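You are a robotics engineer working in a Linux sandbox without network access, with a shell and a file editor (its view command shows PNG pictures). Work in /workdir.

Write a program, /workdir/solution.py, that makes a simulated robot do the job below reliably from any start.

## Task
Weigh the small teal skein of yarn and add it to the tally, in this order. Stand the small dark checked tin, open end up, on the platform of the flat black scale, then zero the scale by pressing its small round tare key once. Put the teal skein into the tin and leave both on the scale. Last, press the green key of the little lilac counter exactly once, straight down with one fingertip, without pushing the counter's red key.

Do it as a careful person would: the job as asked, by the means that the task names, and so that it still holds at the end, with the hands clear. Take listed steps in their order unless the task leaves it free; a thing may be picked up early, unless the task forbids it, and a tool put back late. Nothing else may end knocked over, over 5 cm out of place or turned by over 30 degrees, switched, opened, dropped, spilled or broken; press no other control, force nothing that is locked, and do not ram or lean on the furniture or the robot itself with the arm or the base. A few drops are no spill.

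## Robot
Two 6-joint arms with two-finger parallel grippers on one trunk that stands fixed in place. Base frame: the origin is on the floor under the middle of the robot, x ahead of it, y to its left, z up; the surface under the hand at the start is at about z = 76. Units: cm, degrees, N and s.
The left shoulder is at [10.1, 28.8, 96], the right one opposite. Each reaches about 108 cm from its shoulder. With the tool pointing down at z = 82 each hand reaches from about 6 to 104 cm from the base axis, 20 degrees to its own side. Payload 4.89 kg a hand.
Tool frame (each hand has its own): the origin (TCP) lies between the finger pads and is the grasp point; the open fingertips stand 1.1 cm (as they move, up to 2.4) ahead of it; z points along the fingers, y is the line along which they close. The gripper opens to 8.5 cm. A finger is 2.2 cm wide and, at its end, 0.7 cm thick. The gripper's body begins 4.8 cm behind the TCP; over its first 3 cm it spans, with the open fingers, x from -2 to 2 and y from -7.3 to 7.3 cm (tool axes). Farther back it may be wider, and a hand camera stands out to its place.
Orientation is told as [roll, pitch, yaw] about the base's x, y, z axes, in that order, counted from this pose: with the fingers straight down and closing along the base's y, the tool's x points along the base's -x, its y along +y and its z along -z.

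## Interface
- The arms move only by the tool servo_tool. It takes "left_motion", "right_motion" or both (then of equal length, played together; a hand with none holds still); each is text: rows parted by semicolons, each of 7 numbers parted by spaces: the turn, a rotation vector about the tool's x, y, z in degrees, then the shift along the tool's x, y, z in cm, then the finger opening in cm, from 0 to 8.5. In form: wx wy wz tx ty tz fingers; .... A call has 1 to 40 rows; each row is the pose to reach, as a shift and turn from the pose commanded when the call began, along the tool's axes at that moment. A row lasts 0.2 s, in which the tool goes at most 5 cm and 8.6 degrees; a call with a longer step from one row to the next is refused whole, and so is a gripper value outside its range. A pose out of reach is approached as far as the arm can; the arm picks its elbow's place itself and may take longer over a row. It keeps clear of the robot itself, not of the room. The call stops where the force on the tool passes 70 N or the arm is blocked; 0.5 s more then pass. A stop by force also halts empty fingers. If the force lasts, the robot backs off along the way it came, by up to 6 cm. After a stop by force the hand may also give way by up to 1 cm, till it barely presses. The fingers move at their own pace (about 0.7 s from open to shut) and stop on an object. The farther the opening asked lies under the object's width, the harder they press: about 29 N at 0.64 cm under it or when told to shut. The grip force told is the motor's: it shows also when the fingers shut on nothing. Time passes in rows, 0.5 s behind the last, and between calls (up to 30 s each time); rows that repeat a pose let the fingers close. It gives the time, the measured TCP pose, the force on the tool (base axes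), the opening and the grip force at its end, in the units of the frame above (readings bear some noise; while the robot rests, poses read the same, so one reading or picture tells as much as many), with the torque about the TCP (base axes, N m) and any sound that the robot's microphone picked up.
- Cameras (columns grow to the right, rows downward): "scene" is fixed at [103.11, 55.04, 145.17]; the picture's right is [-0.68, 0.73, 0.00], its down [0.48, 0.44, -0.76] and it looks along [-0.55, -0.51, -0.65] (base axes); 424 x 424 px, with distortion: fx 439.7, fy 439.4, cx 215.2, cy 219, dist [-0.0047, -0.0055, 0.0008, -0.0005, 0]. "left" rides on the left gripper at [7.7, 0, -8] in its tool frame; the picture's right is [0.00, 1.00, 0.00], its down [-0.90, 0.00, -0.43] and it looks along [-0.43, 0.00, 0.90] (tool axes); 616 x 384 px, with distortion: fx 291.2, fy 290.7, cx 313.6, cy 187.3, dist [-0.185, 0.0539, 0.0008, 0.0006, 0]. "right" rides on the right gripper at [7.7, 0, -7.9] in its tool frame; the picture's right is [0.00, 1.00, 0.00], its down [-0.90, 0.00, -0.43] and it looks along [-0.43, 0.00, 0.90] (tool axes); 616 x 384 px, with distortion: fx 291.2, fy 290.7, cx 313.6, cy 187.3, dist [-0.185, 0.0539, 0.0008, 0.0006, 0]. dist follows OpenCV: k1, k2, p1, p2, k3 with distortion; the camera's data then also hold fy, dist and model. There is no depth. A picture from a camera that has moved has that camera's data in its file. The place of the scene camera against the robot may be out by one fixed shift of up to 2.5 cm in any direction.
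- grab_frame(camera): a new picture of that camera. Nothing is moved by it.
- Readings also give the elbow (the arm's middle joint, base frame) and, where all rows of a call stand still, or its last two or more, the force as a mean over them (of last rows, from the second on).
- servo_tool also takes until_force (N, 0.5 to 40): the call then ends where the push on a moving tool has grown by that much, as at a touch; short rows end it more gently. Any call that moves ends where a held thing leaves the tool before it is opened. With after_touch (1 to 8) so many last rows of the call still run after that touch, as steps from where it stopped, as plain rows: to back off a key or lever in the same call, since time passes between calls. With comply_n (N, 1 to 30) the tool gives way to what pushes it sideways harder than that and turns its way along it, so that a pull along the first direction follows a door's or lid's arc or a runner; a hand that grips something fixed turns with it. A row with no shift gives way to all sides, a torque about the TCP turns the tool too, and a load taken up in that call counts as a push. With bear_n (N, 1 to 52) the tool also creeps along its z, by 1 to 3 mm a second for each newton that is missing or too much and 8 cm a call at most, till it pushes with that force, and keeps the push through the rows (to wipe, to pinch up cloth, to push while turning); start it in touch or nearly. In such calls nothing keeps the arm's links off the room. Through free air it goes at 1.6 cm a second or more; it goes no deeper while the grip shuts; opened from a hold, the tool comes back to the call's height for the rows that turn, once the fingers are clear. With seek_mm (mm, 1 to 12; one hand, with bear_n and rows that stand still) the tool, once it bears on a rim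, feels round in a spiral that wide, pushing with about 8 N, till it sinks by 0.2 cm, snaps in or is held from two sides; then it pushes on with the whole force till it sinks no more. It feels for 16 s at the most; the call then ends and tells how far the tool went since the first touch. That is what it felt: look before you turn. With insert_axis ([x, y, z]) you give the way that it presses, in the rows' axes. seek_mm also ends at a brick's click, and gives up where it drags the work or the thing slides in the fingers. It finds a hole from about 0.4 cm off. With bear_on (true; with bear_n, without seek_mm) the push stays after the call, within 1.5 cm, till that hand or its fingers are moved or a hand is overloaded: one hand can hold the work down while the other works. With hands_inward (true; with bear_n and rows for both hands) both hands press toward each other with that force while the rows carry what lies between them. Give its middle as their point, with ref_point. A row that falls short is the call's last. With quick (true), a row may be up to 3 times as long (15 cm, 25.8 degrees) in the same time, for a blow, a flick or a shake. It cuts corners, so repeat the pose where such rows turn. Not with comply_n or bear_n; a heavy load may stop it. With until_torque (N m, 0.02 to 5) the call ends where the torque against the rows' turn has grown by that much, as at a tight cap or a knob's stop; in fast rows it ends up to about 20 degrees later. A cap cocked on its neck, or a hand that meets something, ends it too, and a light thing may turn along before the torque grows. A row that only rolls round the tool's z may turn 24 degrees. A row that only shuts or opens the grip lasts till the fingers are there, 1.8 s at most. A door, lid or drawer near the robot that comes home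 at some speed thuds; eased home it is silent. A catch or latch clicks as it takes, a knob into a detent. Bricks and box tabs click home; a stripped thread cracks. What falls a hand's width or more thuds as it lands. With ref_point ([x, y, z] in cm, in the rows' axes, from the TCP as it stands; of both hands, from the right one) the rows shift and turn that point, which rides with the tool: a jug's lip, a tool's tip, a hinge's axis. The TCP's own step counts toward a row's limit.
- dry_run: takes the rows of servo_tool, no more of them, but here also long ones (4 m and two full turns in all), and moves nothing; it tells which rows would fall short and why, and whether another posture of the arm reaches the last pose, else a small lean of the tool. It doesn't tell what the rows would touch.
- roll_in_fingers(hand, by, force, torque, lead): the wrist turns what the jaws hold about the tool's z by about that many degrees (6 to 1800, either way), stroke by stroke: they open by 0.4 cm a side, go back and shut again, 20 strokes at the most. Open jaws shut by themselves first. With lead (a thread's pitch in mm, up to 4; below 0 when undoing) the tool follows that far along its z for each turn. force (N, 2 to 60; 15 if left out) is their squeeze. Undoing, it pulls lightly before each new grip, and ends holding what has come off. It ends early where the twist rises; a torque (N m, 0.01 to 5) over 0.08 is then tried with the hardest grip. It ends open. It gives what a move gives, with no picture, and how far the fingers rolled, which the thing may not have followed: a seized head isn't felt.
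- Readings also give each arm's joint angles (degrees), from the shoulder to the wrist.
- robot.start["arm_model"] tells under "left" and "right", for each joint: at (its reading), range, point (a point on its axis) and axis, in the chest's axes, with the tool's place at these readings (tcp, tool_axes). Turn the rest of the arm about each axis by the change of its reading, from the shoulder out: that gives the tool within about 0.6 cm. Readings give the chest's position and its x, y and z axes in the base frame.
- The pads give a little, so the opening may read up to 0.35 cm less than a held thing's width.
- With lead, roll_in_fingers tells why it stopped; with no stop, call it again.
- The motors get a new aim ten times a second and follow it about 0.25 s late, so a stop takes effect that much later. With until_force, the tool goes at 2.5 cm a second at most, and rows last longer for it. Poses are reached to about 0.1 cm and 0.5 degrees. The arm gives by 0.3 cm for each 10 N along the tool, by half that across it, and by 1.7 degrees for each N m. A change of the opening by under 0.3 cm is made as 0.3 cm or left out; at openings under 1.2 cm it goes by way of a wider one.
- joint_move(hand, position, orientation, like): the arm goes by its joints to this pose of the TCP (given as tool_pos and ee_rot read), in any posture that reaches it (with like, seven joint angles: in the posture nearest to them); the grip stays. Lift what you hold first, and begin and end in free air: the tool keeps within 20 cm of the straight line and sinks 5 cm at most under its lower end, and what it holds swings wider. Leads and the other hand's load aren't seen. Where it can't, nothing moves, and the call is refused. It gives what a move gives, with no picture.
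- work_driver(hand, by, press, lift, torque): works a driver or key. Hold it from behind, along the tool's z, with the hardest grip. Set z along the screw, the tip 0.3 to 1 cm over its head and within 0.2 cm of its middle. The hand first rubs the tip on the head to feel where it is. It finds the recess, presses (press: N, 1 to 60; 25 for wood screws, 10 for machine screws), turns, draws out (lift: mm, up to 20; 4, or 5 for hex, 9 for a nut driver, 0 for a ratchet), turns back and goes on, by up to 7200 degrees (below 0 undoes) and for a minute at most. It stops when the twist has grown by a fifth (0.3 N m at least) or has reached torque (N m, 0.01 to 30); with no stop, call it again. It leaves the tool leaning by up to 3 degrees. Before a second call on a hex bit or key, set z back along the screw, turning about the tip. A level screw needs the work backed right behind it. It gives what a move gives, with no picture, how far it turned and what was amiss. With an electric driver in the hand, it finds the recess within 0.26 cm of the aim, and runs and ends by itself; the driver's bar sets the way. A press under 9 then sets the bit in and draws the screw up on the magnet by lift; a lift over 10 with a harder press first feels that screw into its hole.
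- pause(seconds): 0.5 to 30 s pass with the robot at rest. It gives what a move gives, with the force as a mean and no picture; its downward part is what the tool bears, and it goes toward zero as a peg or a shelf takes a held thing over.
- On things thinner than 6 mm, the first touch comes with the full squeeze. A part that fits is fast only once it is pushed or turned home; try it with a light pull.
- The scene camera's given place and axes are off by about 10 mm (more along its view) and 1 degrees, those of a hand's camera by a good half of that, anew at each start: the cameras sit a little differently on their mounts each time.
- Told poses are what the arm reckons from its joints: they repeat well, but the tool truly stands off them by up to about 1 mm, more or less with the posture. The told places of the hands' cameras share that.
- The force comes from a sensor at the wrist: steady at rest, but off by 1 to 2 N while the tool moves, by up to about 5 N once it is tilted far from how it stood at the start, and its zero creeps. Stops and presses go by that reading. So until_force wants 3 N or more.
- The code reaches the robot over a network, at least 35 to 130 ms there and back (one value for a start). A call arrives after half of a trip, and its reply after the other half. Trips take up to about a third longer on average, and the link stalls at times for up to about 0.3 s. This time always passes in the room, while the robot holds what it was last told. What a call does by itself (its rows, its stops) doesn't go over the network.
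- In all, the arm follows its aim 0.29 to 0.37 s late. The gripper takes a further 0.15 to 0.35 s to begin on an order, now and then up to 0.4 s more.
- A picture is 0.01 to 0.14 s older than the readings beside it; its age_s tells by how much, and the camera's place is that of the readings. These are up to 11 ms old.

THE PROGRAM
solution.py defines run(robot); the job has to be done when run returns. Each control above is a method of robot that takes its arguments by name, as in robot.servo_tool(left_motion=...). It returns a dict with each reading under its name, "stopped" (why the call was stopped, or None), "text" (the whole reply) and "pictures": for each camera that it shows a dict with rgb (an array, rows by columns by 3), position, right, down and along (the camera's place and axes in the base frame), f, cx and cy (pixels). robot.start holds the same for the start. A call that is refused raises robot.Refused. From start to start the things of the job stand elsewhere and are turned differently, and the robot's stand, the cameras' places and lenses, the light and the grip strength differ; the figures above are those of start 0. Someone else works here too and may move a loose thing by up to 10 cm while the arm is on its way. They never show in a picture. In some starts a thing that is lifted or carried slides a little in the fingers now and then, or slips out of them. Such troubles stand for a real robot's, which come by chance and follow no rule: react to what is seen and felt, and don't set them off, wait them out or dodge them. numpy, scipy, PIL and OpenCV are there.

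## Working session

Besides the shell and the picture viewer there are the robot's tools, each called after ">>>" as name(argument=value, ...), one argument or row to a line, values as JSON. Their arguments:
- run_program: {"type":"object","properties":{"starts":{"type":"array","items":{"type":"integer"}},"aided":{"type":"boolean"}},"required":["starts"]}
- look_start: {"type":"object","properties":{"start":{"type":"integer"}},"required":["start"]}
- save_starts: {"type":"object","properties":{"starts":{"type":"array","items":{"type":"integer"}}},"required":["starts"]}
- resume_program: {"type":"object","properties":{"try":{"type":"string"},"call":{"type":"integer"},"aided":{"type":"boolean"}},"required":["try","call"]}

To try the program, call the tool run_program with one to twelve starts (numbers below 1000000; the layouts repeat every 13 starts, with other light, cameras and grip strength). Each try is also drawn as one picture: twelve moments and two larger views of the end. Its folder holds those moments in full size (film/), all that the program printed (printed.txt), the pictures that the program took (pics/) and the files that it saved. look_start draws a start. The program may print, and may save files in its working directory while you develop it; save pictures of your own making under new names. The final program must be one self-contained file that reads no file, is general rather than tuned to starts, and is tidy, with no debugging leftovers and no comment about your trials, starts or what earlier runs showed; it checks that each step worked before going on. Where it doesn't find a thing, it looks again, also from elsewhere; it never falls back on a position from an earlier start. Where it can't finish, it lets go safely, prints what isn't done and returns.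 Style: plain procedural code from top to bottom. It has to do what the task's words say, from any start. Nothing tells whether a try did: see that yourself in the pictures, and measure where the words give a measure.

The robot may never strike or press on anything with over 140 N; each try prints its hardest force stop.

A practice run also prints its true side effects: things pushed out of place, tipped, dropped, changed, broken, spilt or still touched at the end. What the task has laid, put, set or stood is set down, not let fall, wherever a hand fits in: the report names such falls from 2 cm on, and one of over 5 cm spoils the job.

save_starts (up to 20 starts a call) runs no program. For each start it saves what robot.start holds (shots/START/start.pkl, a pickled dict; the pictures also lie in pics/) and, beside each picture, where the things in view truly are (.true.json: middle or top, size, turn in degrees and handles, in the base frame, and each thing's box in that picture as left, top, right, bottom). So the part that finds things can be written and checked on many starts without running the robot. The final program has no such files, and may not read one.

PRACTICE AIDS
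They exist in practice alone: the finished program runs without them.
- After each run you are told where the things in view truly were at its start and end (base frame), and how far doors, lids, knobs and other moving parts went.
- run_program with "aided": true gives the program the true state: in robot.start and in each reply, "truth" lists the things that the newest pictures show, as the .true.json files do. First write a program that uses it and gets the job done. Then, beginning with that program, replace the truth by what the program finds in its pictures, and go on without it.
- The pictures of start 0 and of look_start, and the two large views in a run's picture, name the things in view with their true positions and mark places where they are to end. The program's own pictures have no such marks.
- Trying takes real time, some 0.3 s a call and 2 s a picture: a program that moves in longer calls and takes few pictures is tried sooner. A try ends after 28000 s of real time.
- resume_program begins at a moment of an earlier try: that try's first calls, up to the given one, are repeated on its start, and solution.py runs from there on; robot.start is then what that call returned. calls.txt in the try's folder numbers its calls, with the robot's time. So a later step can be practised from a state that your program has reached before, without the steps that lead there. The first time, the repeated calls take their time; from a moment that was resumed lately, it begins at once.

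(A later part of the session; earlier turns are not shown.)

View /workdir/v/m6.png

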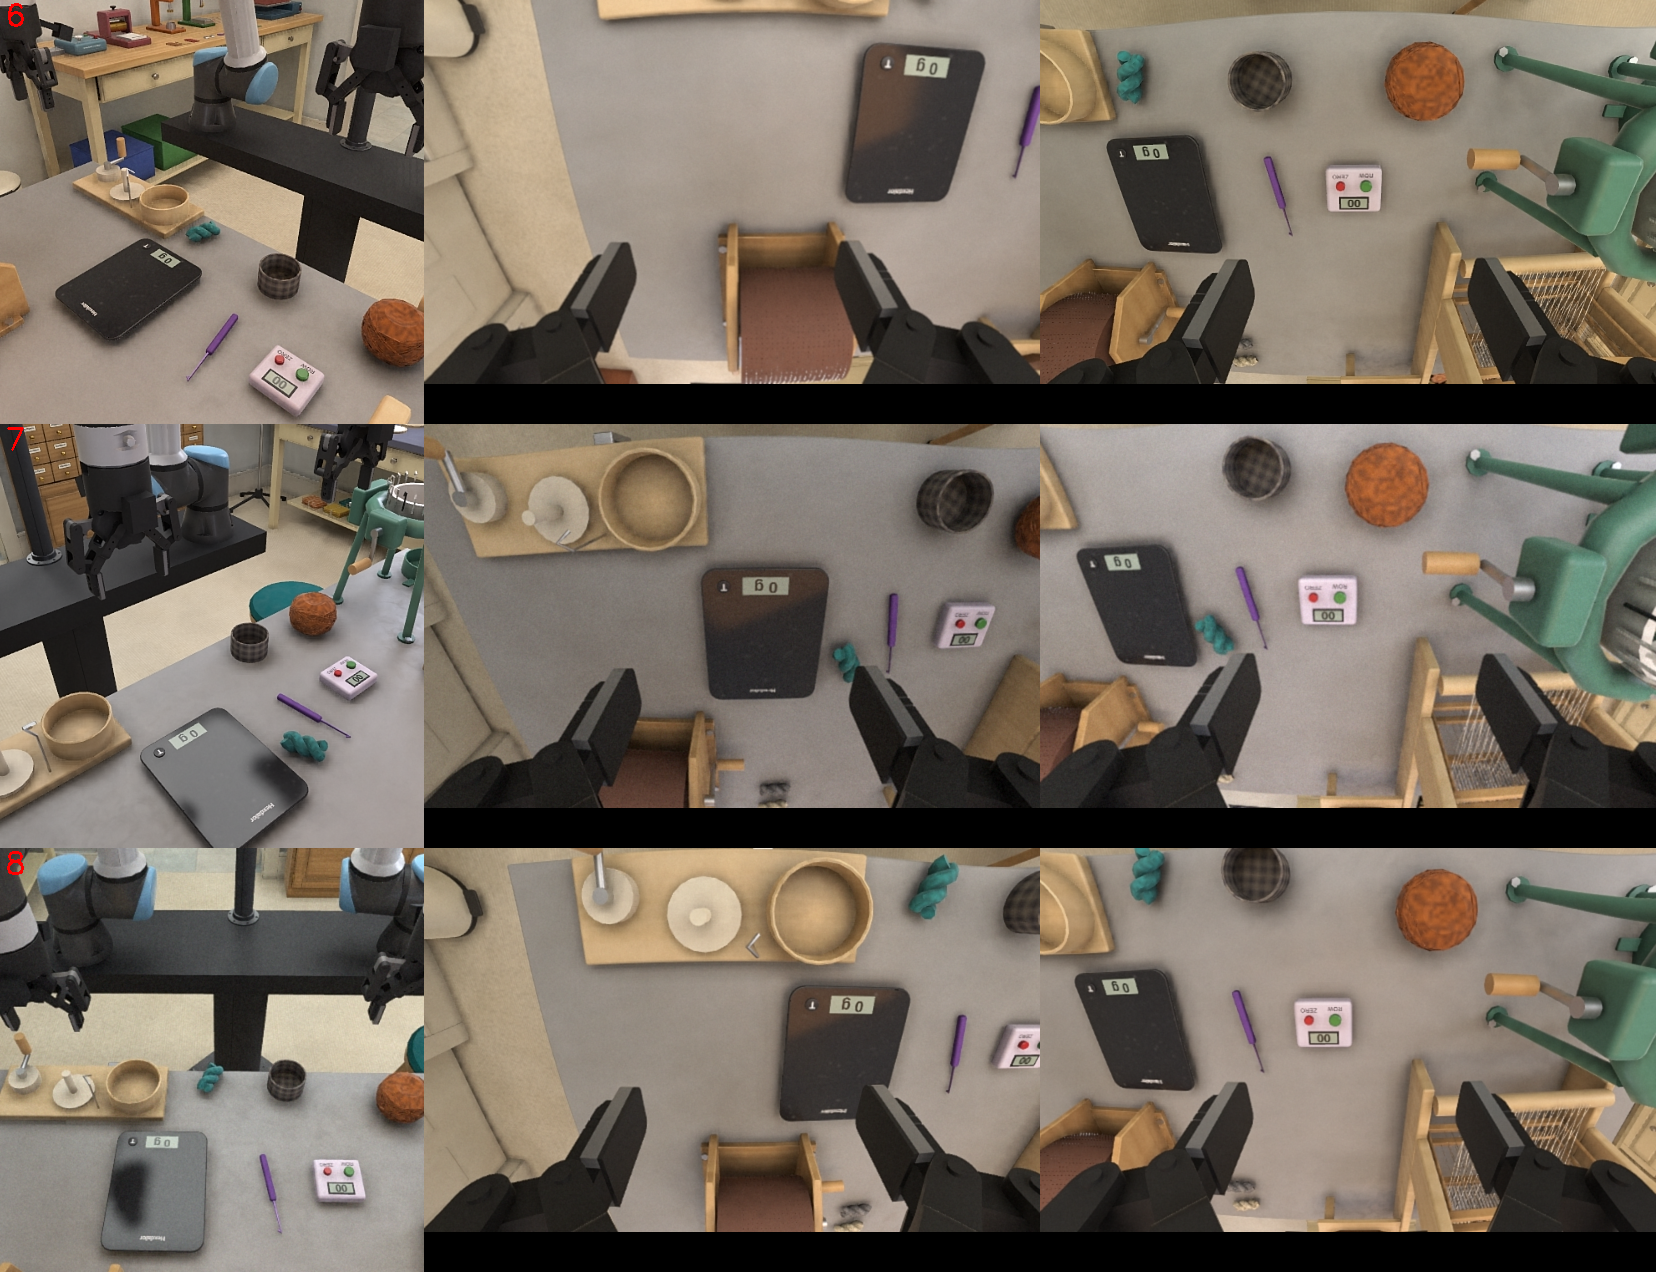

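View /workdir/v/m9.png

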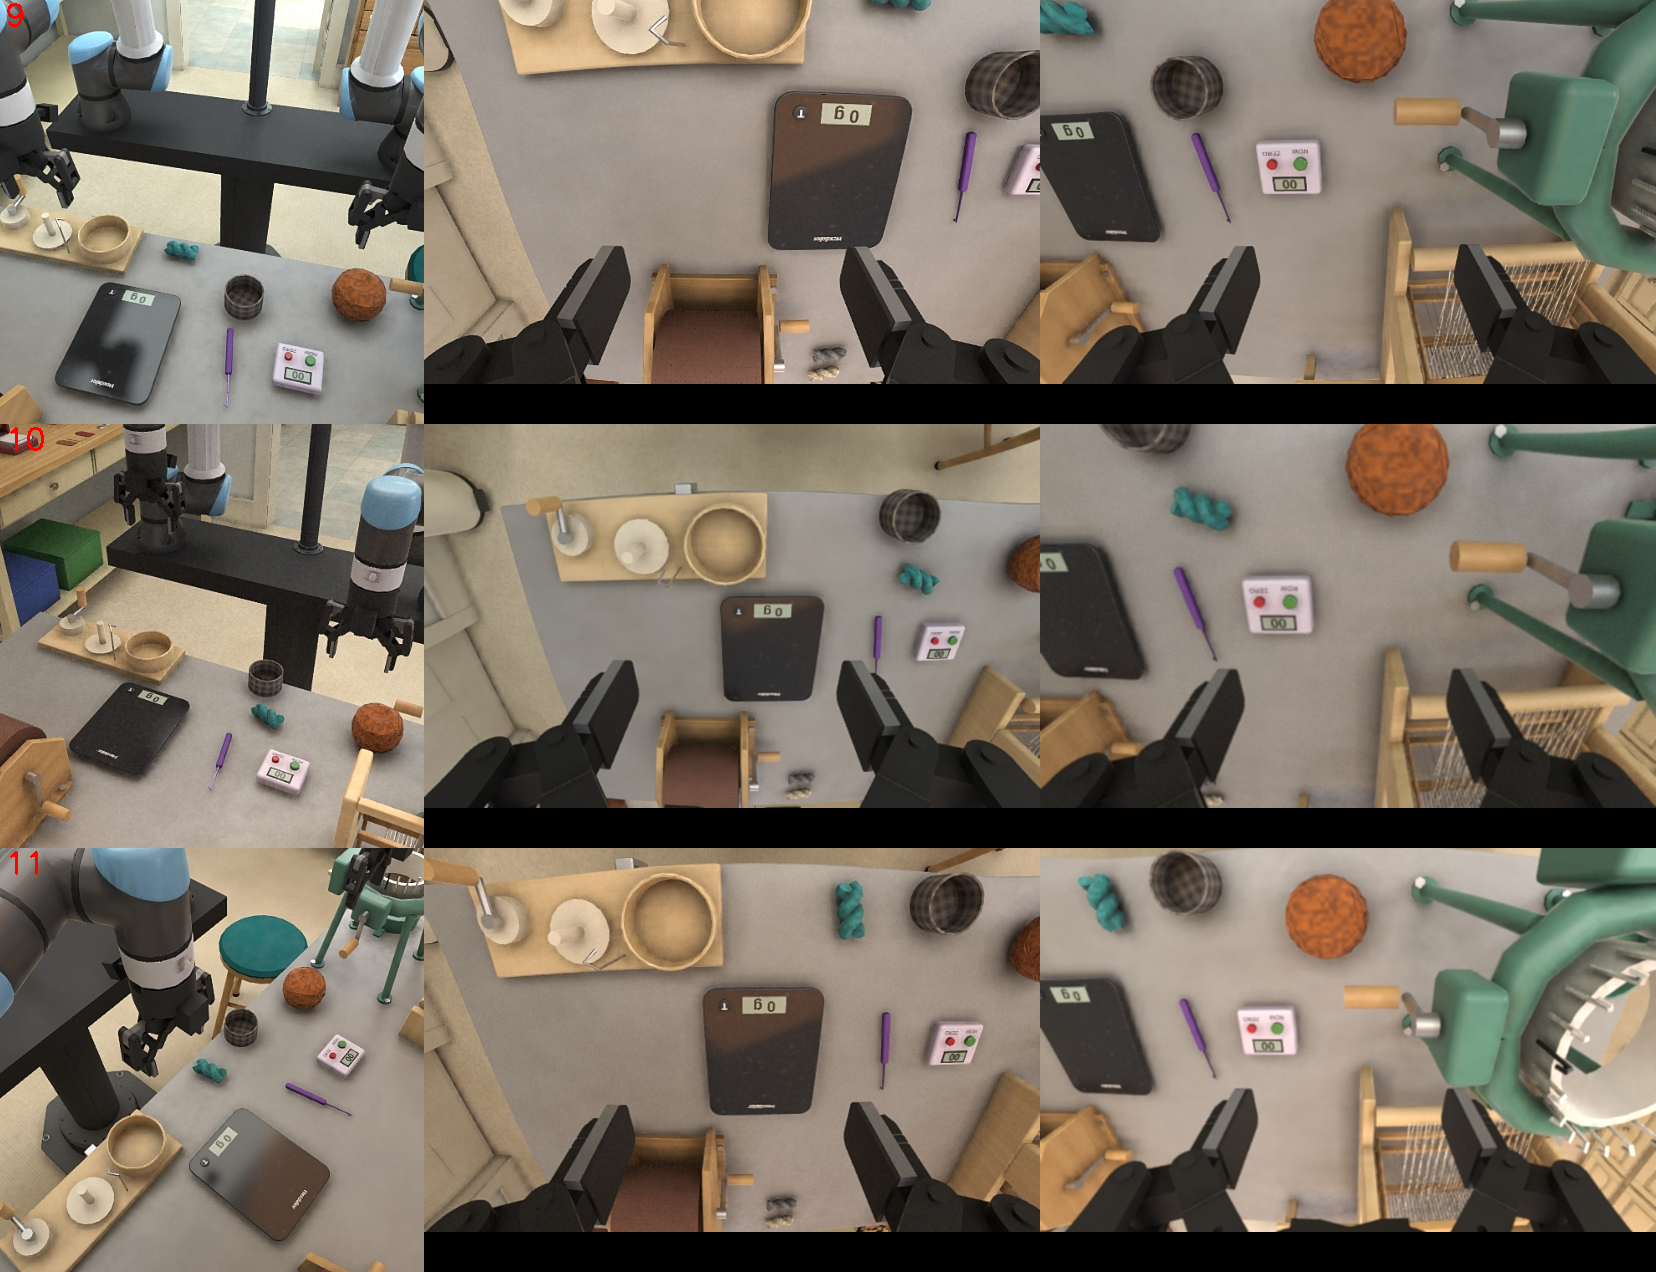

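View /workdir/v/m12.png

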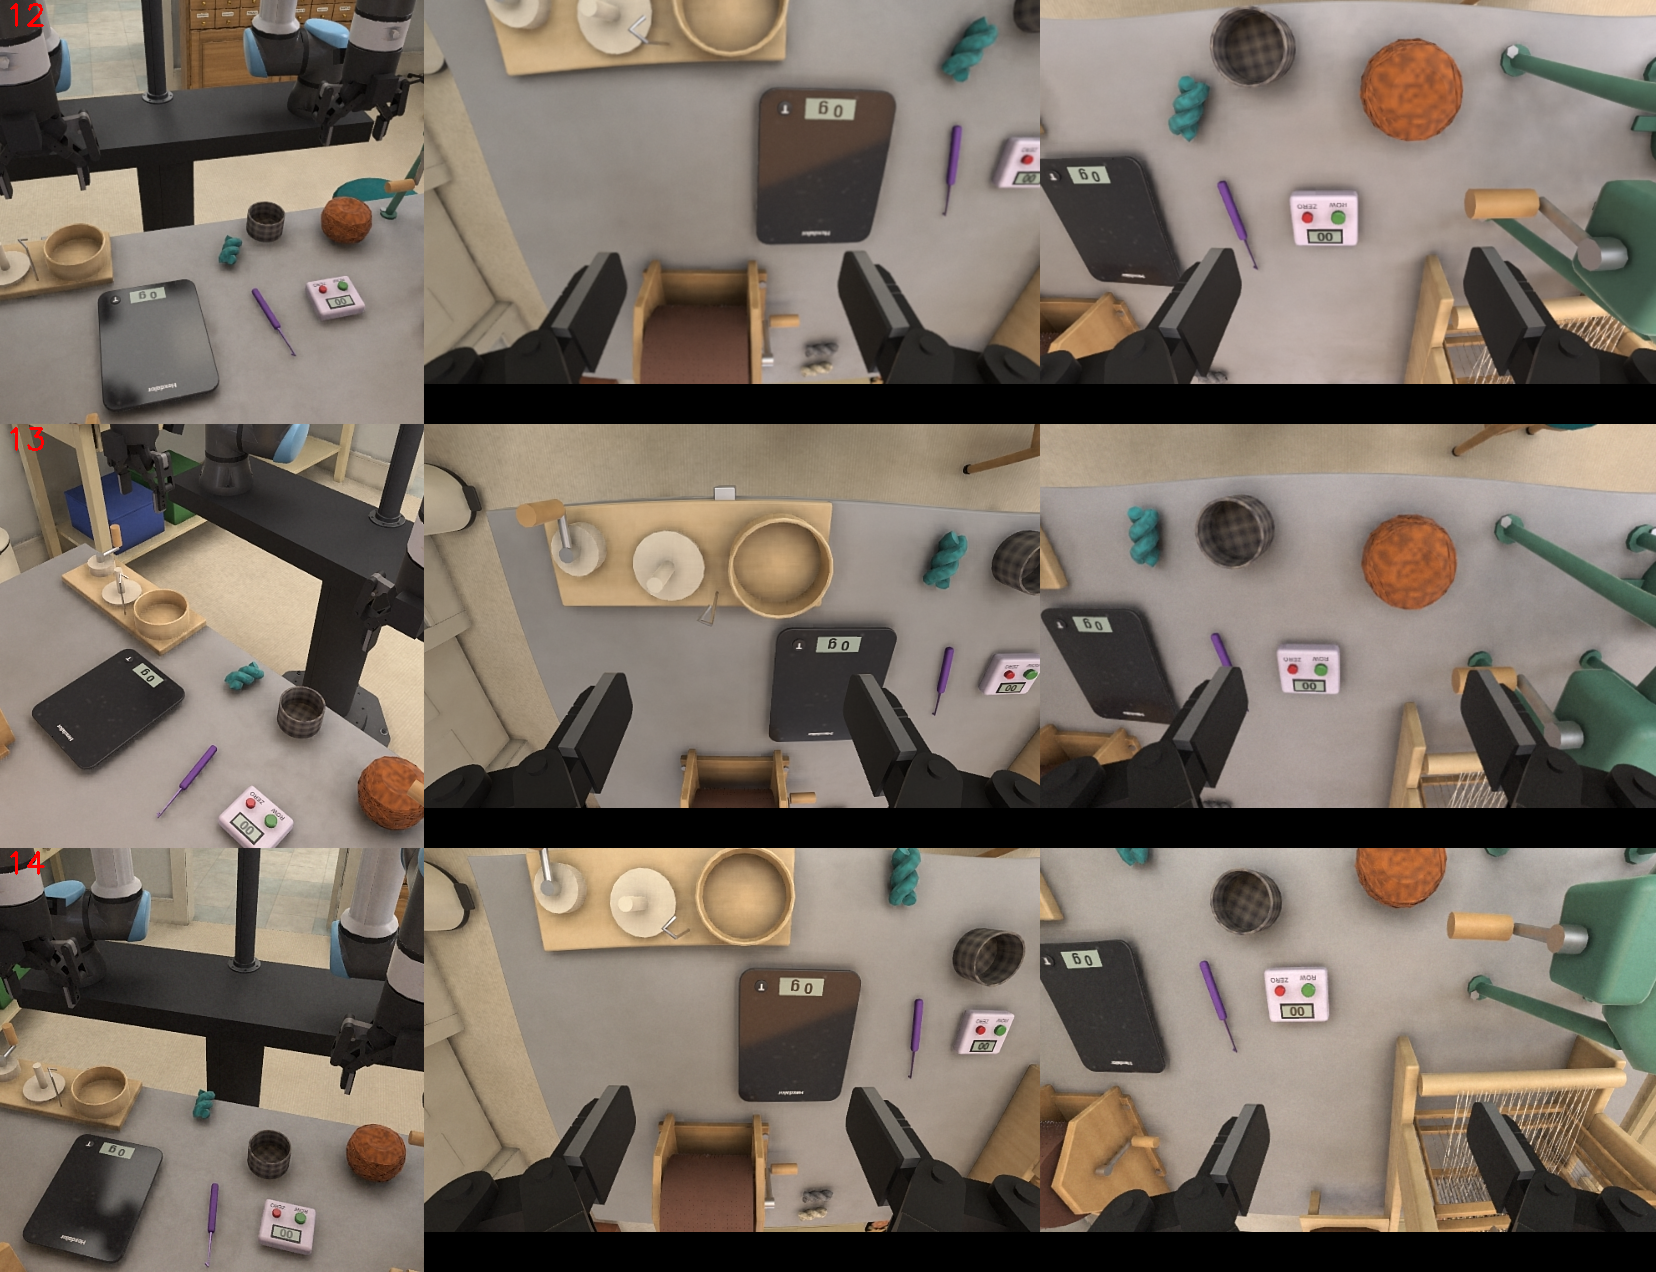

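```bash
cd /workdir; cat > tr.py <<'E'
import json,pickle,glob,sys
def truth(i):
    T={}
    for c in('scene','left','right'):
        for t in json.load(open(f'shots/{i}/pics/000_{c}.true.json'))['things']:
            T[t['name']+('_top' if 'top' in t else '')]=t
    return T
if __name__=='__main__':
  for i in range(20):
    T=truth(i); s=pickle.load(open(f'shots/{i}/start.pkl','rb'))
    print('==',i,s['left_tool_pos'],s['left_ee_rot'],s['right_tool_pos'],s['right_ee_rot'],s['chest position'],s['pictures']['scene']['position'],[ (s['pictures'][c]['rgb'].shape,s['pictures'][c]['f']) for c in s['pictures']])
    for n in('pin tin','pin tin_top','mini skein','yarn scale','yarn scale pan_top','yarn scale tare button','row counter','count key','zero key'):
        t=T.get(n)
        print('   ',n,t and (t.get('centre',t.get('top')),t.get('size'),t.get('yaw'),t.get('tilt'),t.get('foot_top_z'),t.get('handles')))
    print('    ',[(n,t.get('centre')) for n,t in T.items() if n not in('pin tin','pin tin_top','mini skein','yarn scale','yarn scale pan_top','yarn scale tare button','row counter','count key','zero key')])
E
python3 tr.py
```

```text
== 0 [58.29, 43.99, 108.74] [0.0, 0.0, -0.1] [53.54, -16.57, 109.42] [0.0, 0.1, 0.0] [-0.01, 0.01, 96.01] [103.11  55.04 145.17] [((424, 424, 3), 439.7), ((384, 616, 3), 291.2), ((384, 616, 3), 291.2)]
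    pin tin ([53.9, 21.1, 78.2], [7.6, 7.6, 4.5], 11.0, 0, [76.0, 80.5], None)
    pin tin_top ([53.9, 21.1, 76.4], [5.2, 5.2], 11.0, None, None, None)
    mini skein ([54.3, 8.7, 77.6], [6.8, 3.4, 3.3], -13.0, 0, [76.0, 79.3], None)
    yarn scale ([75.0, -3.9, 76.9], [17.0, 22.0, 1.8], -90.0, 0, [76.0, 77.8], None)
    yarn scale pan_top ([76.8, -3.9, 77.8], [14.6, 14.0], -90.0, None, None, None)
    yarn scale tare button ([66.4, -9.4, 77.9], None, None, None, None, [[66.4, -9.4, 78.1]])
    row counter ([73.3, 28.1, 77.1], [8.4, 7.5, 2.2], -90.0, 0, [76.0, 78.2], None)
    count key ([72.2, 29.9, 78.6], None, None, None, None, [[72.2, 29.9, 78.9]])
    zero key ([72.2, 26.1, 78.6], None, None, None, None, [[72.2, 26.1, 78.9]])
     [('knitting mill crank', [63.0, 45.8, 93.7]), ('needle ring', [63.0, 62.0, 100.0]), ('yarn guide', [48.7, 59.2, 96.4]), ('yarn ball', [57.0, 40.0, 79.9]), ('winder core', [55.5, -25.5, 79.2]), ('ball winder crank', [49.4, -36.0, 83.2]), ('back shaft knob', [91.8, 58.8, 90.6])]
== 1 [65.34, 34.56, 103.69] [0.0, 0.0, -0.1] [60.96, -20.79, 112.57] [0.0, 0.0, 0.0] [0.01, -0.01, 96.0] [104.84 -12.4  147.47] [((424, 424, 3), 403.1), ((384, 616, 3), 291.2), ((384, 616, 3), 291.2)]
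    pin tin ([50.8, 16.8, 78.2], [7.6, 7.6, 4.5], -122.0, 0, [76.0, 80.5], None)
    pin tin_top ([50.8, 16.8, 76.4], [5.2, 5.2], -122.0, None, None, None)
    mini skein ([41.4, 2.2, 77.6], [6.8, 3.4, 3.3], -176.0, 0, [76.0, 79.3], None)
    yarn scale ([65.0, -10.1, 76.9], [17.0, 22.0, 1.8], -90.0, 0, [76.0, 77.8], None)
    yarn scale pan_top ([66.8, -10.1, 77.8], [14.6, 14.0], -90.0, None, None, None)
    yarn scale tare button ([56.4, -15.6, 77.9], None, None, None, None, [[56.4, -15.6, 78.1]])
    row counter ([63.3, 21.9, 77.1], [8.4, 7.5, 2.2], -90.0, 0, [76.0, 78.2], None)
    count key ([62.2, 23.7, 78.6], None, None, None, None, [[62.2, 23.7, 78.9]])
    zero key ([62.2, 19.9, 78.6], None, None, None, None, [[62.2, 19.9, 78.9]])
     [('knitting mill crank', [53.0, 40.8, 93.7]), ('back shaft knob', [81.8, 52.6, 90.6]), ('front shaft knob', [85.2, 51.2, 90.6]), ('yarn ball', [47.0, 35.0, 79.9]), ('loom beater', [92.0, 51.9, 92.4]), ('table loom', [92.5, 51.9, 91.0]), ('crochet hook', [65.3, 9.9, 76.5])]
== 2 [62.83, 46.79, 111.14] [0.0, 0.0, 0.0] [63.17, -9.23, 102.51] [0.0, 0.0, 0.0] [-0.01, -0.0, 96.01] [ 98.45  17.41 160.74] [((424, 424, 3), 412.9), ((384, 616, 3), 291.2), ((384, 616, 3), 291.2)]
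    pin tin ([54.3, 27.0, 78.2], [7.6, 7.6, 4.5], -87.0, 0, [76.0, 80.5], None)
    pin tin_top ([54.3, 27.0, 76.4], [5.2, 5.2], -87.0, None, None, None)
    mini skein ([46.1, 1.3, 77.6], [6.8, 3.4, 3.3], 55.0, 0, [76.0, 79.3], None)
    yarn scale ([70.0, -1.1, 76.9], [17.0, 22.0, 1.8], -90.0, 0, [76.0, 77.8], None)
    yarn scale pan_top ([71.8, -1.1, 77.8], [14.6, 14.0], -90.0, None, None, None)
    yarn scale tare button ([61.4, -6.6, 77.9], None, None, None, None, [[61.4, -6.6, 78.1]])
    row counter ([68.3, 30.9, 77.1], [8.4, 7.5, 2.2], -90.0, 0, [76.0, 78.2], None)
    count key ([67.2, 32.7, 78.6], None, None, None, None, [[67.2, 32.7, 78.9]])
    zero key ([67.2, 28.9, 78.6], None, None, None, None, [[67.2, 28.9, 78.9]])
     [('knitting mill crank', [58.0, 45.8, 93.7]), ('needle ring', [58.0, 62.0, 100.0]), ('winder core', [50.5, -25.5, 79.2]), ('yarn ball', [52.0, 40.0, 79.9]), ('back shaft knob', [86.8, 61.6, 90.6]), ('carder crank', [95.0, -17.9, 87.0]), ('front shaft knob', [90.2, 60.2, 90.6])]
== 3 [59.19, 33.26, 112.33] [0.0, 0.0, 0.0] [61.51, -16.76, 104.49] [0.1, 0.0, 0.0] [0.01, 0.01, 96.01] [ 98.12  26.57 151.97] [((424, 424, 3), 458.1), ((384, 616, 3), 291.2), ((384, 616, 3), 291.2)]
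    pin tin ([44.3, 17.7, 78.2], [7.6, 7.6, 4.5], -73.0, 0, [76.0, 80.5], None)
    pin tin_top ([44.3, 17.7, 76.4], [5.2, 5.2], -73.0, None, None, None)
    mini skein ([42.9, 4.6, 77.6], [6.8, 3.4, 3.3], 8.0, 0, [76.0, 79.3], None)
    yarn scale ([65.0, -5.9, 76.9], [17.0, 22.0, 1.8], -90.0, 0, [76.0, 77.8], None)
    yarn scale pan_top ([66.8, -5.9, 77.8], [14.6, 14.0], -90.0, None, None, None)
    yarn scale tare button ([56.4, -11.4, 77.9], None, None, None, None, [[56.4, -11.4, 78.1]])
    row counter ([63.3, 26.1, 77.1], [8.4, 7.5, 2.2], -90.0, 0, [76.0, 78.2], None)
    count key ([62.2, 27.9, 78.6], None, None, None, None, [[62.2, 27.9, 78.9]])
    zero key ([62.2, 24.1, 78.6], None, None, None, None, [[62.2, 24.1, 78.9]])
     [('knitting mill crank', [53.0, 40.8, 93.7]), ('needle ring', [53.0, 57.0, 100.0]), ('winder core', [45.5, -30.5, 79.2]), ('carder crank', [90.0, -22.9, 87.0]), ('yarn ball', [47.0, 35.0, 79.9]), ('ball winder crank', [39.4, -41.0, 83.2]), ('back shaft knob', [81.8, 56.8, 90.6])]
== 4 [62.91, 38.72, 107.97] [0.0, 0.1, 0.0] [55.6, -7.03, 108.02] [0.1, 0.0, 0.0] [-0.01, 0.0, 95.99] [106.04  38.77 149.24] [((424, 424, 3), 483.8), ((384, 616, 3), 291.2), ((384, 616, 3), 291.2)]
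    pin tin ([61.5, 21.9, 78.2], [7.6, 7.6, 4.5], 80.0, 0, [76.0, 80.5], None)
    pin tin_top ([61.5, 21.9, 76.4], [5.2, 5.2], 80.0, None, None, None)
    mini skein ([51.2, 14.4, 77.6], [6.8, 3.4, 3.3], -122.0, 0, [76.0, 79.3], None)
    yarn scale ([75.0, 0.1, 76.9], [17.0, 22.0, 1.8], -90.0, 0, [76.0, 77.8], None)
    yarn scale pan_top ([76.8, 0.1, 77.8], [14.6, 14.0], -90.0, None, None, None)
    yarn scale tare button ([66.4, -5.4, 77.9], None, None, None, None, [[66.4, -5.4, 78.1]])
    row counter ([73.3, 32.1, 77.1], [8.4, 7.5, 2.2], -90.0, 0, [76.0, 78.2], None)
    count key ([72.2, 33.9, 78.6], None, None, None, None, [[72.2, 33.9, 78.9]])
    zero key ([72.2, 30.1, 78.6], None, None, None, None, [[72.2, 30.1, 78.9]])
     [('knitting mill crank', [63.0, 45.8, 93.7]), ('needle ring', [63.0, 62.0, 100.0]), ('yarn ball', [57.0, 40.0, 79.9]), ('winder core', [55.5, -25.5, 79.2]), ('crochet hook', [75.3, 20.1, 76.5]), ('ball winder crank', [49.4, -36.0, 83.2]), ('back shaft knob', [91.8, 62.8, 90.6])]
== 5 [63.68, 25.85, 109.71] [0.0, 0.0, 0.0] [52.92, -18.4, 111.72] [0.1, -0.1, -0.1] [0.0, -0.01, 96.01] [127.48 -61.29 151.  ] [((424, 424, 3), 578.1), ((384, 616, 3), 291.2), ((384, 616, 3), 291.2)]
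    pin tin ([48.5, 14.8, 78.2], [7.6, 7.6, 4.5], -54.0, 0, [76.0, 80.5], None)
    pin tin_top ([48.5, 14.8, 76.4], [5.2, 5.2], -54.0, None, None, None)
    mini skein ([65.8, 1.1, 77.6], [6.8, 3.4, 3.3], -167.0, 0, [76.0, 79.3], None)
    yarn scale ([70.0, -11.7, 76.9], [17.0, 22.0, 1.8], -90.0, 0, [76.0, 77.8], None)
    yarn scale pan_top ([71.8, -11.7, 77.8], [14.6, 14.0], -90.0, None, None, None)
    yarn scale tare button ([61.4, -17.2, 77.9], None, None, None, None, [[61.4, -17.2, 78.1]])
    row counter ([68.3, 20.3, 77.1], [8.4, 7.5, 2.2], -90.0, 0, [76.0, 78.2], None)
    count key ([67.2, 22.1, 78.6], None, None, None, None, [[67.2, 22.1, 78.9]])
    zero key ([67.2, 18.3, 78.6], None, None, None, None, [[67.2, 18.3, 78.9]])
     [('knitting mill crank', [58.0, 40.8, 93.7]), ('needle ring', [58.0, 57.0, 100.0]), ('yarn ball', [52.0, 35.0, 79.9]), ('winder core', [50.5, -30.5, 79.2]), ('ball winder crank', [44.4, -41.0, 83.2]), ('crochet hook', [70.3, 8.3, 76.5]), ('back shaft knob', [86.8, 51.0, 90.6])]
== 6 [56.57, 26.26, 110.66] [0.0, -0.1, 0.0] [68.31, -29.85, 105.53] [0.0, 0.1, 0.1] [0.0, -0.0, 96.02] [104.57  41.93 130.07] [((424, 424, 3), 417.5), ((384, 616, 3), 291.2), ((384, 616, 3), 291.2)]
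    pin tin ([51.7, 13.7, 78.2], [7.6, 7.6, 4.5], -33.0, 0, [76.0, 80.5], None)
    pin tin_top ([51.7, 13.7, 76.4], [5.2, 5.2], -33.0, None, None, None)
    mini skein ([50.0, -6.5, 77.6], [6.8, 3.4, 3.3], 161.0, 0, [76.0, 79.3], None)
    yarn scale ([70.0, -6.0, 76.9], [17.0, 22.0, 1.8], -90.0, 0, [76.0, 77.8], None)
    yarn scale pan_top ([71.8, -6.0, 77.8], [14.6, 14.0], -90.0, None, None, None)
    yarn scale tare button ([61.4, -11.5, 77.9], None, None, None, None, [[61.4, -11.5, 78.1]])
    row counter ([68.3, 26.0, 77.1], [8.4, 7.5, 2.2], -90.0, 0, [76.0, 78.2], None)
    count key ([67.2, 27.8, 78.6], None, None, None, None, [[67.2, 27.8, 78.9]])
    zero key ([67.2, 24.0, 78.6], None, None, None, None, [[67.2, 24.0, 78.9]])
     [('knitting mill crank', [58.0, 40.8, 93.7]), ('winder core', [50.5, -30.5, 79.2]), ('yarn ball', [52.0, 35.0, 79.9]), ('needle ring', [58.0, 57.0, 100.0]), ('carder crank', [95.0, -22.9, 87.0]), ('ball winder crank', [44.4, -41.0, 83.2]), ('crochet hook', [70.3, 14.0, 76.5])]
== 7 [57.7, 31.65, 108.99] [0.0, 0.0, -0.1] [55.44, -7.92, 105.79] [0.0, 0.0, 0.0] [0.01, -0.0, 96.0] [103.78 -32.74 134.77] [((424, 424, 3), 459.6), ((384, 616, 3), 291.2), ((384, 616, 3), 291.2)]
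    pin tin ([49.7, 19.0, 78.2], [7.6, 7.6, 4.5], 153.0, 0, [76.0, 80.5], None)
    pin tin_top ([49.7, 19.0, 76.4], [5.2, 5.2], 153.0, None, None, None)
    mini skein ([74.4, 8.6, 77.6], [6.8, 3.4, 3.3], 28.0, 0, [76.0, 79.3], None)
    yarn scale ([70.0, -4.7, 76.9], [17.0, 22.0, 1.8], -90.0, 0, [76.0, 77.8], None)
    yarn scale pan_top ([71.8, -4.7, 77.8], [14.6, 14.0], -90.0, None, None, None)
    yarn scale tare button ([61.4, -10.2, 77.9], None, None, None, None, [[61.4, -10.2, 78.1]])
    row counter ([68.3, 27.3, 77.1], [8.4, 7.5, 2.2], -90.0, 0, [76.0, 78.2], None)
    count key ([67.2, 29.1, 78.6], None, None, None, None, [[67.2, 29.1, 78.9]])
    zero key ([67.2, 25.3, 78.6], None, None, None, None, [[67.2, 25.3, 78.9]])
     [('knitting mill crank', [58.0, 40.8, 93.7]), ('needle ring', [58.0, 57.0, 100.0]), ('yarn ball', [52.0, 35.0, 79.9]), ('winder core', [50.5, -30.5, 79.2]), ('crochet hook', [70.3, 15.3, 76.5]), ('ball winder crank', [44.4, -41.0, 83.2]), ('back shaft knob', [86.8, 58.0, 90.6])]
== 8 [58.52, 19.66, 109.15] [0.0, 0.0, 0.0] [56.67, -31.43, 105.04] [0.0, 0.1, -0.1] [-0.0, -0.0, 96.0] [101.65  -4.7  152.18] [((424, 424, 3), 439.3), ((384, 616, 3), 291.2), ((384, 616, 3), 291.2)]
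    pin tin ([47.1, 7.7, 78.2], [7.6, 7.6, 4.5], 172.0, 0, [76.0, 80.5], None)
    pin tin_top ([47.1, 7.7, 76.4], [5.2, 5.2], 172.0, None, None, None)
    mini skein ([46.2, -8.0, 77.6], [6.8, 3.4, 3.3], 156.0, 0, [76.0, 79.3], None)
    yarn scale ([70.0, -16.7, 76.9], [17.0, 22.0, 1.8], -90.0, 0, [76.0, 77.8], None)
    yarn scale pan_top ([71.8, -16.7, 77.8], [14.6, 14.0], -90.0, None, None, None)
    yarn scale tare button ([61.4, -22.2, 77.9], None, None, None, None, [[61.4, -22.2, 78.1]])
    row counter ([68.3, 15.3, 77.1], [8.4, 7.5, 2.2], -90.0, 0, [76.0, 78.2], None)
    count key ([67.2, 17.1, 78.6], None, None, None, None, [[67.2, 17.1, 78.9]])
    zero key ([67.2, 13.3, 78.6], None, None, None, None, [[67.2, 13.3, 78.9]])
     [('knitting mill crank', [58.0, 35.8, 93.7]), ('winder core', [50.5, -35.5, 79.2]), ('ball winder crank', [44.4, -46.0, 83.2]), ('yarn ball', [52.0, 30.0, 79.9]), ('needle ring', [58.0, 52.0, 100.0]), ('crochet hook', [70.3, 3.3, 76.5]), ('carder crank', [95.0, -27.9, 87.0])]
== 9 [61.95, 29.27, 105.28] [0.0, 0.0, 0.0] [62.51, -24.26, 103.44] [0.0, 0.0, 0.0] [-0.01, -0.01, 96.0] [105.9   15.14 149.11] [((424, 424, 3), 437.1), ((384, 616, 3), 291.2), ((384, 616, 3), 291.2)]
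    pin tin ([56.7, 8.5, 78.2], [7.6, 7.6, 4.5], 70.0, 0, [76.0, 80.5], None)
    pin tin_top ([56.7, 8.5, 76.4], [5.2, 5.2], 70.0, None, None, None)
    mini skein ([47.6, -6.9, 77.6], [6.8, 3.4, 3.3], 88.0, 0, [76.0, 79.3], None)
    yarn scale ([70.0, -11.6, 76.9], [17.0, 22.0, 1.8], -90.0, 0, [76.0, 77.8], None)
    yarn scale pan_top ([71.8, -11.6, 77.8], [14.6, 14.0], -90.0, None, None, None)
    yarn scale tare button ([61.4, -17.1, 77.9], None, None, None, None, [[61.4, -17.1, 78.1]])
    row counter ([68.3, 20.4, 77.1], [8.4, 7.5, 2.2], -90.0, 0, [76.0, 78.2], None)
    count key ([67.2, 22.2, 78.6], None, None, None, None, [[67.2, 22.2, 78.9]])
    zero key ([67.2, 18.4, 78.6], None, None, None, None, [[67.2, 18.4, 78.9]])
     [('knitting mill crank', [58.0, 35.8, 93.7]), ('needle ring', [58.0, 52.0, 100.0]), ('yarn ball', [52.0, 30.0, 79.9]), ('winder core', [50.5, -35.5, 79.2]), ('ball winder crank', [44.4, -46.0, 83.2]), ('back shaft knob', [86.8, 51.1, 90.6]), ('crochet hook', [70.3, 8.4, 76.5])]
== 10 [65.95, 30.21, 102.36] [0.0, 0.0, 0.0] [53.77, -15.87, 111.79] [0.1, -0.1, -0.1] [0.01, -0.0, 96.01] [144.45  40.02 161.  ] [((424, 424, 3), 578.1), ((384, 616, 3), 291.2), ((384, 616, 3), 291.2)]
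    pin tin ([50.7, 9.1, 78.2], [7.6, 7.6, 4.5], -89.0, 0, [76.0, 80.5], None)
    pin tin_top ([50.7, 9.1, 76.4], [5.2, 5.2], -89.0, None, None, None)
    mini skein ([60.9, 13.4, 77.6], [6.8, 3.4, 3.3], 68.0, 0, [76.0, 79.3], None)
    yarn scale ([75.0, -10.7, 76.9], [17.0, 22.0, 1.8], -90.0, 0, [76.0, 77.8], None)
    yarn scale pan_top ([76.8, -10.7, 77.8], [14.6, 14.0], -90.0, None, None, None)
    yarn scale tare button ([66.4, -16.2, 77.9], None, None, None, None, [[66.4, -16.2, 78.1]])
    row counter ([73.3, 21.3, 77.1], [8.4, 7.5, 2.2], -90.0, 0, [76.0, 78.2], None)
    count key ([72.2, 23.1, 78.6], None, None, None, None, [[72.2, 23.1, 78.9]])
    zero key ([72.2, 19.3, 78.6], None, None, None, None, [[72.2, 19.3, 78.9]])
     [('knitting mill crank', [63.0, 40.8, 93.7]), ('yarn ball', [57.0, 35.0, 79.9]), ('crochet hook', [75.3, 9.3, 76.5]), ('winder core', [55.5, -30.5, 79.2]), ('back shaft knob', [91.8, 52.0, 90.6]), ('front shaft knob', [95.2, 50.6, 90.6]), ('ball winder crank', [49.4, -41.0, 83.2])]
== 11 [58.29, 42.73, 107.17] [0.0, 0.1, 0.2] [55.78, -5.22, 108.29] [0.1, 0.0, 0.0] [-0.0, -0.01, 95.98] [ 81.34 -27.07 155.21] [((424, 424, 3), 439.7), ((384, 616, 3), 291.2), ((384, 616, 3), 291.2)]
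    pin tin ([47.1, 22.2, 78.2], [7.6, 7.6, 4.5], -158.0, 0, [76.0, 80.5], None)
    pin tin_top ([47.1, 22.2, 76.4], [5.2, 5.2], -158.0, None, None, None)
    mini skein ([48.7, 9.3, 77.6], [6.8, 3.4, 3.3], -171.0, 0, [76.0, 79.3], None)
    yarn scale ([70.0, -1.5, 76.9], [17.0, 22.0, 1.8], -90.0, 0, [76.0, 77.8], None)
    yarn scale pan_top ([71.8, -1.5, 77.8], [14.6, 14.0], -90.0, None, None, None)
    yarn scale tare button ([61.4, -7.0, 77.9], None, None, None, None, [[61.4, -7.0, 78.1]])
    row counter ([68.3, 30.5, 77.1], [8.4, 7.5, 2.2], -90.0, 0, [76.0, 78.2], None)
    count key ([67.2, 32.3, 78.6], None, None, None, None, [[67.2, 32.3, 78.9]])
    zero key ([67.2, 28.5, 78.6], None, None, None, None, [[67.2, 28.5, 78.9]])
     [('knitting mill crank', [58.0, 45.8, 93.7]), ('needle ring', [58.0, 62.0, 100.0]), ('yarn guide', [43.7, 59.2, 96.4]), ('yarn ball', [52.0, 40.0, 79.9]), ('winder core', [50.5, -25.5, 79.2]), ('back shaft knob', [86.8, 61.2, 90.6]), ('front shaft knob', [90.2, 59.8, 90.6])]
== 12 [55.74, 24.15, 102.14] [-0.1, -0.1, 0.0] [62.88, -22.66, 104.51] [0.0, 0.0, 0.0] [0.0, 0.0, 96.0] [113.33 -11.06 139.13] [((424, 424, 3), 457.0), ((384, 616, 3), 291.2), ((384, 616, 3), 291.2)]
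    pin tin ([47.6, 14.4, 78.2], [7.6, 7.6, 4.5], 100.0, 0, [76.0, 80.5], None)
    pin tin_top ([47.6, 14.4, 76.4], [5.2, 5.2], 100.0, None, None, None)
    mini skein ([53.6, 5.5, 77.6], [6.8, 3.4, 3.3], -28.0, 0, [76.0, 79.3], None)
    yarn scale ([70.0, -11.4, 76.9], [17.0, 22.0, 1.8], -90.0, 0, [76.0, 77.8], None)
    yarn scale pan_top ([71.8, -11.4, 77.8], [14.6, 14.0], -90.0, None, None, None)
    yarn scale tare button ([61.4, -16.9, 77.9], None, None, None, None, [[61.4, -16.9, 78.1]])
    row counter ([68.3, 20.6, 77.1], [8.4, 7.5, 2.2], -90.0, 0, [76.0, 78.2], None)
    count key ([67.2, 22.4, 78.6], None, None, None, None, [[67.2, 22.4, 78.9]])
    zero key ([67.2, 18.6, 78.6], None, None, None, None, [[67.2, 18.6, 78.9]])
     [('knitting mill crank', [58.0, 35.8, 93.7]), ('yarn ball', [52.0, 30.0, 79.9]), ('winder core', [50.5, -35.5, 79.2]), ('crochet hook', [70.3, 8.6, 76.5]), ('ball winder crank', [44.4, -46.0, 83.2]), ('carder crank', [95.0, -27.9, 87.0]), ('back shaft knob', [86.8, 51.3, 90.6])]
== 13 [55.92, 34.33, 102.24] [0.0, 0.1, -0.1] [53.38, -17.32, 103.12] [0.0, -0.1, -0.1] [0.02, -0.02, 96.0] [100.46  47.96 144.18] [((424, 424, 3), 490.7), ((384, 616, 3), 291.2), ((384, 616, 3), 291.2)]
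    pin tin ([53.9, 21.1, 78.2], [7.6, 7.6, 4.5], 11.0, 0, [76.0, 80.5], None)
    pin tin_top ([53.9, 21.1, 76.4], [5.2, 5.2], 11.0, None, None, None)
    mini skein ([54.3, 8.7, 77.6], [6.8, 3.4, 3.3], -13.0, 0, [76.0, 79.3], None)
    yarn scale ([75.0, -3.9, 76.9], [17.0, 22.0, 1.8], -90.0, 0, [76.0, 77.8], None)
    yarn scale pan_top ([76.8, -3.9, 77.8], [14.6, 14.0], -90.0, None, None, None)
    yarn scale tare button ([66.4, -9.4, 77.9], None, None, None, None, [[66.4, -9.4, 78.1]])
    row counter ([73.3, 28.1, 77.1], [8.4, 7.5, 2.2], -90.0, 0, [76.0, 78.2], None)
    count key ([72.2, 29.9, 78.6], None, None, None, None, [[72.2, 29.9, 78.9]])
    zero key ([72.2, 26.1, 78.6], None, None, None, None, [[72.2, 26.1, 78.9]])
     [('knitting mill crank', [63.0, 45.8, 93.7]), ('yarn ball', [57.0, 40.0, 79.9]), ('winder core', [55.5, -25.5, 79.2]), ('ball winder crank', [49.4, -36.0, 83.2]), ('needle ring', [63.0, 62.0, 100.0]), ('crochet hook', [75.3, 16.1, 76.5])]
== 14 [59.65, 30.4, 107.03] [0.0, 0.0, 0.0] [52.9, -18.54, 108.17] [0.0, 0.0, 0.0] [0.0, -0.0, 95.99] [103.37  19.4  147.96] [((424, 424, 3), 475.6), ((384, 616, 3), 291.2), ((384, 616, 3), 291.2)]
    pin tin ([50.8, 16.8, 78.2], [7.6, 7.6, 4.5], -122.0, 0, [76.0, 80.5], None)
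    pin tin_top ([50.8, 16.8, 76.4], [5.2, 5.2], -122.0, None, None, None)
    mini skein ([41.4, 2.2, 77.6], [6.8, 3.4, 3.3], -176.0, 0, [76.0, 79.3], None)
    yarn scale ([65.0, -10.1, 76.9], [17.0, 22.0, 1.8], -90.0, 0, [76.0, 77.8], None)
    yarn scale pan_top ([66.8, -10.1, 77.8], [14.6, 14.0], -90.0, None, None, None)
    yarn scale tare button ([56.4, -15.6, 77.9], None, None, None, None, [[56.4, -15.6, 78.1]])
    row counter ([63.2, 21.9, 77.1], [8.4, 7.5, 2.2], -90.0, 0, [76.0, 78.2], None)
    count key ([62.2, 23.7, 78.6], None, None, None, None, [[62.2, 23.7, 78.9]])
    zero key ([62.2, 19.9, 78.6], None, None, None, None, [[62.2, 19.9, 78.9]])
     [('knitting mill crank', [53.0, 40.9, 93.7]), ('yarn ball', [47.0, 35.0, 79.9]), ('winder core', [45.5, -30.5, 79.2]), ('back shaft knob', [81.8, 52.6, 90.6]), ('ball winder crank', [39.4, -41.0, 83.2]), ('front shaft knob', [85.2, 51.2, 90.6]), ('crochet hook', [65.3, 10.0, 76.5])]
== 15 [58.81, 38.98, 110.68] [0.0, 0.0, -0.1] [55.84, -5.03, 109.33] [0.1, 0.0, -0.1] [-0.01, 0.01, 96.02] [ 91.62  41.07 156.28] [((424, 424, 3), 479.5), ((384, 616, 3), 291.2), ((384, 616, 3), 291.2)]
    pin tin ([54.3, 27.0, 78.2], [7.6, 7.6, 4.5], -87.0, 0, [76.0, 80.5], None)
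    pin tin_top ([54.3, 27.0, 76.4], [5.2, 5.2], -87.0, None, None, None)
    mini skein ([46.1, 1.3, 77.6], [6.8, 3.4, 3.3], 55.0, 0, [76.0, 79.3], None)
    yarn scale ([70.0, -1.1, 76.9], [17.0, 22.0, 1.8], -90.0, 0, [76.0, 77.8], None)
    yarn scale pan_top ([71.8, -1.1, 77.8], [14.6, 14.0], -90.0, None, None, None)
    yarn scale tare button ([61.4, -6.6, 77.9], None, None, None, None, [[61.4, -6.6, 78.1]])
    row counter ([68.3, 30.9, 77.1], [8.4, 7.5, 2.2], -90.0, 0, [76.0, 78.2], None)
    count key ([67.2, 32.7, 78.6], None, None, None, None, [[67.2, 32.7, 78.9]])
    zero key ([67.2, 28.9, 78.6], None, None, None, None, [[67.2, 28.9, 78.9]])
     [('knitting mill crank', [58.0, 45.8, 93.7]), ('needle ring', [58.0, 62.0, 100.0]), ('yarn ball', [52.0, 40.0, 79.9]), ('winder core', [50.5, -25.5, 79.2]), ('crochet hook', [70.3, 18.9, 76.5]), ('back shaft knob', [86.8, 61.6, 90.6]), ('ball winder crank', [44.4, -36.0, 83.2])]
== 16 [64.0, 33.61, 105.25] [0.0, -0.1, 0.0] [59.46, -12.61, 104.28] [0.0, 0.0, 0.0] [0.02, 0.03, 95.99] [108.72  20.39 141.09] [((424, 424, 3), 473.4), ((384, 616, 3), 291.2), ((384, 616, 3), 291.2)]
    pin tin ([44.3, 17.7, 78.2], [7.6, 7.6, 4.5], -73.0, 0, [76.0, 80.5], None)
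    pin tin_top ([44.3, 17.7, 76.4], [5.2, 5.2], -73.0, None, None, None)
    mini skein ([42.9, 4.6, 77.6], [6.8, 3.4, 3.3], 8.0, 0, [76.0, 79.3], None)
    yarn scale ([65.0, -5.9, 76.9], [17.0, 22.0, 1.8], -90.0, 0, [76.0, 77.8], None)
    yarn scale pan_top ([66.8, -5.9, 77.8], [14.6, 14.0], -90.0, None, None, None)
    yarn scale tare button ([56.4, -11.4, 77.9], None, None, None, None, [[56.4, -11.4, 78.1]])
    row counter ([63.3, 26.1, 77.1], [8.4, 7.5, 2.2], -90.0, 0, [76.0, 78.2], None)
    count key ([62.2, 27.9, 78.6], None, None, None, None, [[62.2, 27.9, 78.9]])
    zero key ([62.2, 24.1, 78.6], None, None, None, None, [[62.2, 24.1, 78.9]])
     [('knitting mill crank', [53.0, 40.8, 93.7]), ('needle ring', [53.0, 57.0, 100.0]), ('yarn ball', [47.0, 35.0, 79.9]), ('back shaft knob', [81.8, 56.8, 90.6]), ('front shaft knob', [85.2, 55.4, 90.6]), ('winder core', [45.5, -30.5, 79.2]), ('crochet hook', [65.3, 14.1, 76.5])]
== 17 [52.4, 32.23, 106.9] [0.0, -0.1, 0.0] [55.6, -6.93, 103.51] [0.0, 0.1, -0.1] [-0.01, 0.0, 96.01] [ 83.94 -39.21 145.81] [((424, 424, 3), 471.8), ((384, 616, 3), 291.2), ((384, 616, 3), 291.2)]
    pin tin ([61.5, 21.9, 78.2], [7.6, 7.6, 4.5], 80.0, 0, [76.0, 80.5], None)
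    pin tin_top ([61.5, 21.9, 76.4], [5.2, 5.2], 80.0, None, None, None)
    mini skein ([51.2, 14.4, 77.6], [6.8, 3.4, 3.3], -122.0, 0, [76.0, 79.3], None)
    yarn scale ([75.0, 0.1, 76.9], [17.0, 22.0, 1.8], -90.0, 0, [76.0, 77.8], None)
    yarn scale pan_top ([76.8, 0.1, 77.8], [14.6, 14.0], -90.0, None, None, None)
    yarn scale tare button ([66.4, -5.4, 77.9], None, None, None, None, [[66.4, -5.4, 78.1]])
    row counter ([73.3, 32.1, 77.1], [8.4, 7.5, 2.2], -90.0, 0, [76.0, 78.2], None)
    count key ([72.2, 33.9, 78.6], None, None, None, None, [[72.2, 33.9, 78.9]])
    zero key ([72.2, 30.1, 78.6], None, None, None, None, [[72.2, 30.1, 78.9]])
     [('knitting mill crank', [63.0, 45.8, 93.7]), ('yarn ball', [57.0, 40.0, 79.9]), ('yarn guide', [48.7, 59.2, 96.4]), ('winder core', [55.5, -25.5, 79.2]), ('needle ring', [63.0, 62.0, 100.0]), ('ball winder crank', [49.4, -36.0, 83.2]), ('crochet hook', [75.3, 20.1, 76.5])]
== 18 [49.72, 25.82, 110.32] [0.0, 0.0, 0.0] [63.15, -20.49, 110.3] [0.0, 0.0, -0.1] [-0.02, -0.0, 95.99] [114.16   7.88 141.46] [((424, 424, 3), 482.7), ((384, 616, 3), 291.2), ((384, 616, 3), 291.2)]
    pin tin ([48.5, 14.8, 78.2], [7.6, 7.6, 4.5], -54.0, 0, [76.0, 80.5], None)
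    pin tin_top ([48.5, 14.8, 76.4], [5.2, 5.2], -54.0, None, None, None)
    mini skein ([65.8, 1.1, 77.6], [6.8, 3.4, 3.3], -167.0, 0, [76.0, 79.3], None)
    yarn scale ([70.0, -11.7, 76.9], [17.0, 22.0, 1.8], -90.0, 0, [76.0, 77.8], None)
    yarn scale pan_top ([71.8, -11.7, 77.8], [14.6, 14.0], -90.0, None, None, None)
    yarn scale tare button ([61.4, -17.2, 77.9], None, None, None, None, [[61.4, -17.2, 78.1]])
    row counter ([68.3, 20.3, 77.1], [8.4, 7.5, 2.2], -90.0, 0, [76.0, 78.2], None)
    count key ([67.2, 22.1, 78.6], None, None, None, None, [[67.2, 22.1, 78.9]])
    zero key ([67.2, 18.3, 78.6], None, None, None, None, [[67.2, 18.3, 78.9]])
     [('knitting mill crank', [58.0, 40.8, 93.7]), ('yarn ball', [52.0, 35.0, 79.9]), ('needle ring', [58.0, 57.0, 100.0]), ('winder core', [50.5, -30.5, 79.2]), ('ball winder crank', [44.4, -41.0, 83.2]), ('carder crank', [95.0, -22.9, 87.0]), ('crochet hook', [70.3, 8.3, 76.5])]
== 19 [60.25, 30.29, 109.36] [0.0, 0.0, 0.0] [58.12, -17.9, 102.15] [0.0, 0.0, 0.0] [0.01, 0.01, 96.0] [105.59 -10.08 146.95] [((424, 424, 3), 444.4), ((384, 616, 3), 291.2), ((384, 616, 3), 291.2)]
    pin tin ([51.7, 13.7, 78.2], [7.6, 7.6, 4.5], -33.0, 0, [76.0, 80.5], None)
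    pin tin_top ([51.7, 13.7, 76.4], [5.2, 5.2], -33.0, None, None, None)
    mini skein ([50.0, -6.5, 77.6], [6.8, 3.4, 3.3], 161.0, 0, [76.0, 79.3], None)
    yarn scale ([70.0, -6.0, 76.9], [17.0, 22.0, 1.8], -90.0, 0, [76.0, 77.8], None)
    yarn scale pan_top ([71.8, -6.0, 77.8], [14.6, 14.0], -90.0, None, None, None)
    yarn scale tare button ([61.4, -11.5, 77.9], None, None, None, None, [[61.4, -11.5, 78.1]])
    row counter ([68.3, 26.0, 77.1], [8.4, 7.5, 2.2], -90.0, 0, [76.0, 78.2], None)
    count key ([67.2, 27.8, 78.6], None, None, None, None, [[67.2, 27.8, 78.9]])
    zero key ([67.2, 24.0, 78.6], None, None, None, None, [[67.2, 24.0, 78.9]])
     [('knitting mill crank', [58.0, 40.8, 93.7]), ('winder core', [50.5, -30.5, 79.2]), ('needle ring', [58.0, 57.0, 100.0]), ('yarn ball', [52.0, 35.0, 79.9]), ('ball winder crank', [44.4, -41.0, 83.2]), ('crochet hook', [70.3, 14.0, 76.5]), ('carder crank', [95.0, -22.9, 87.0])]
```

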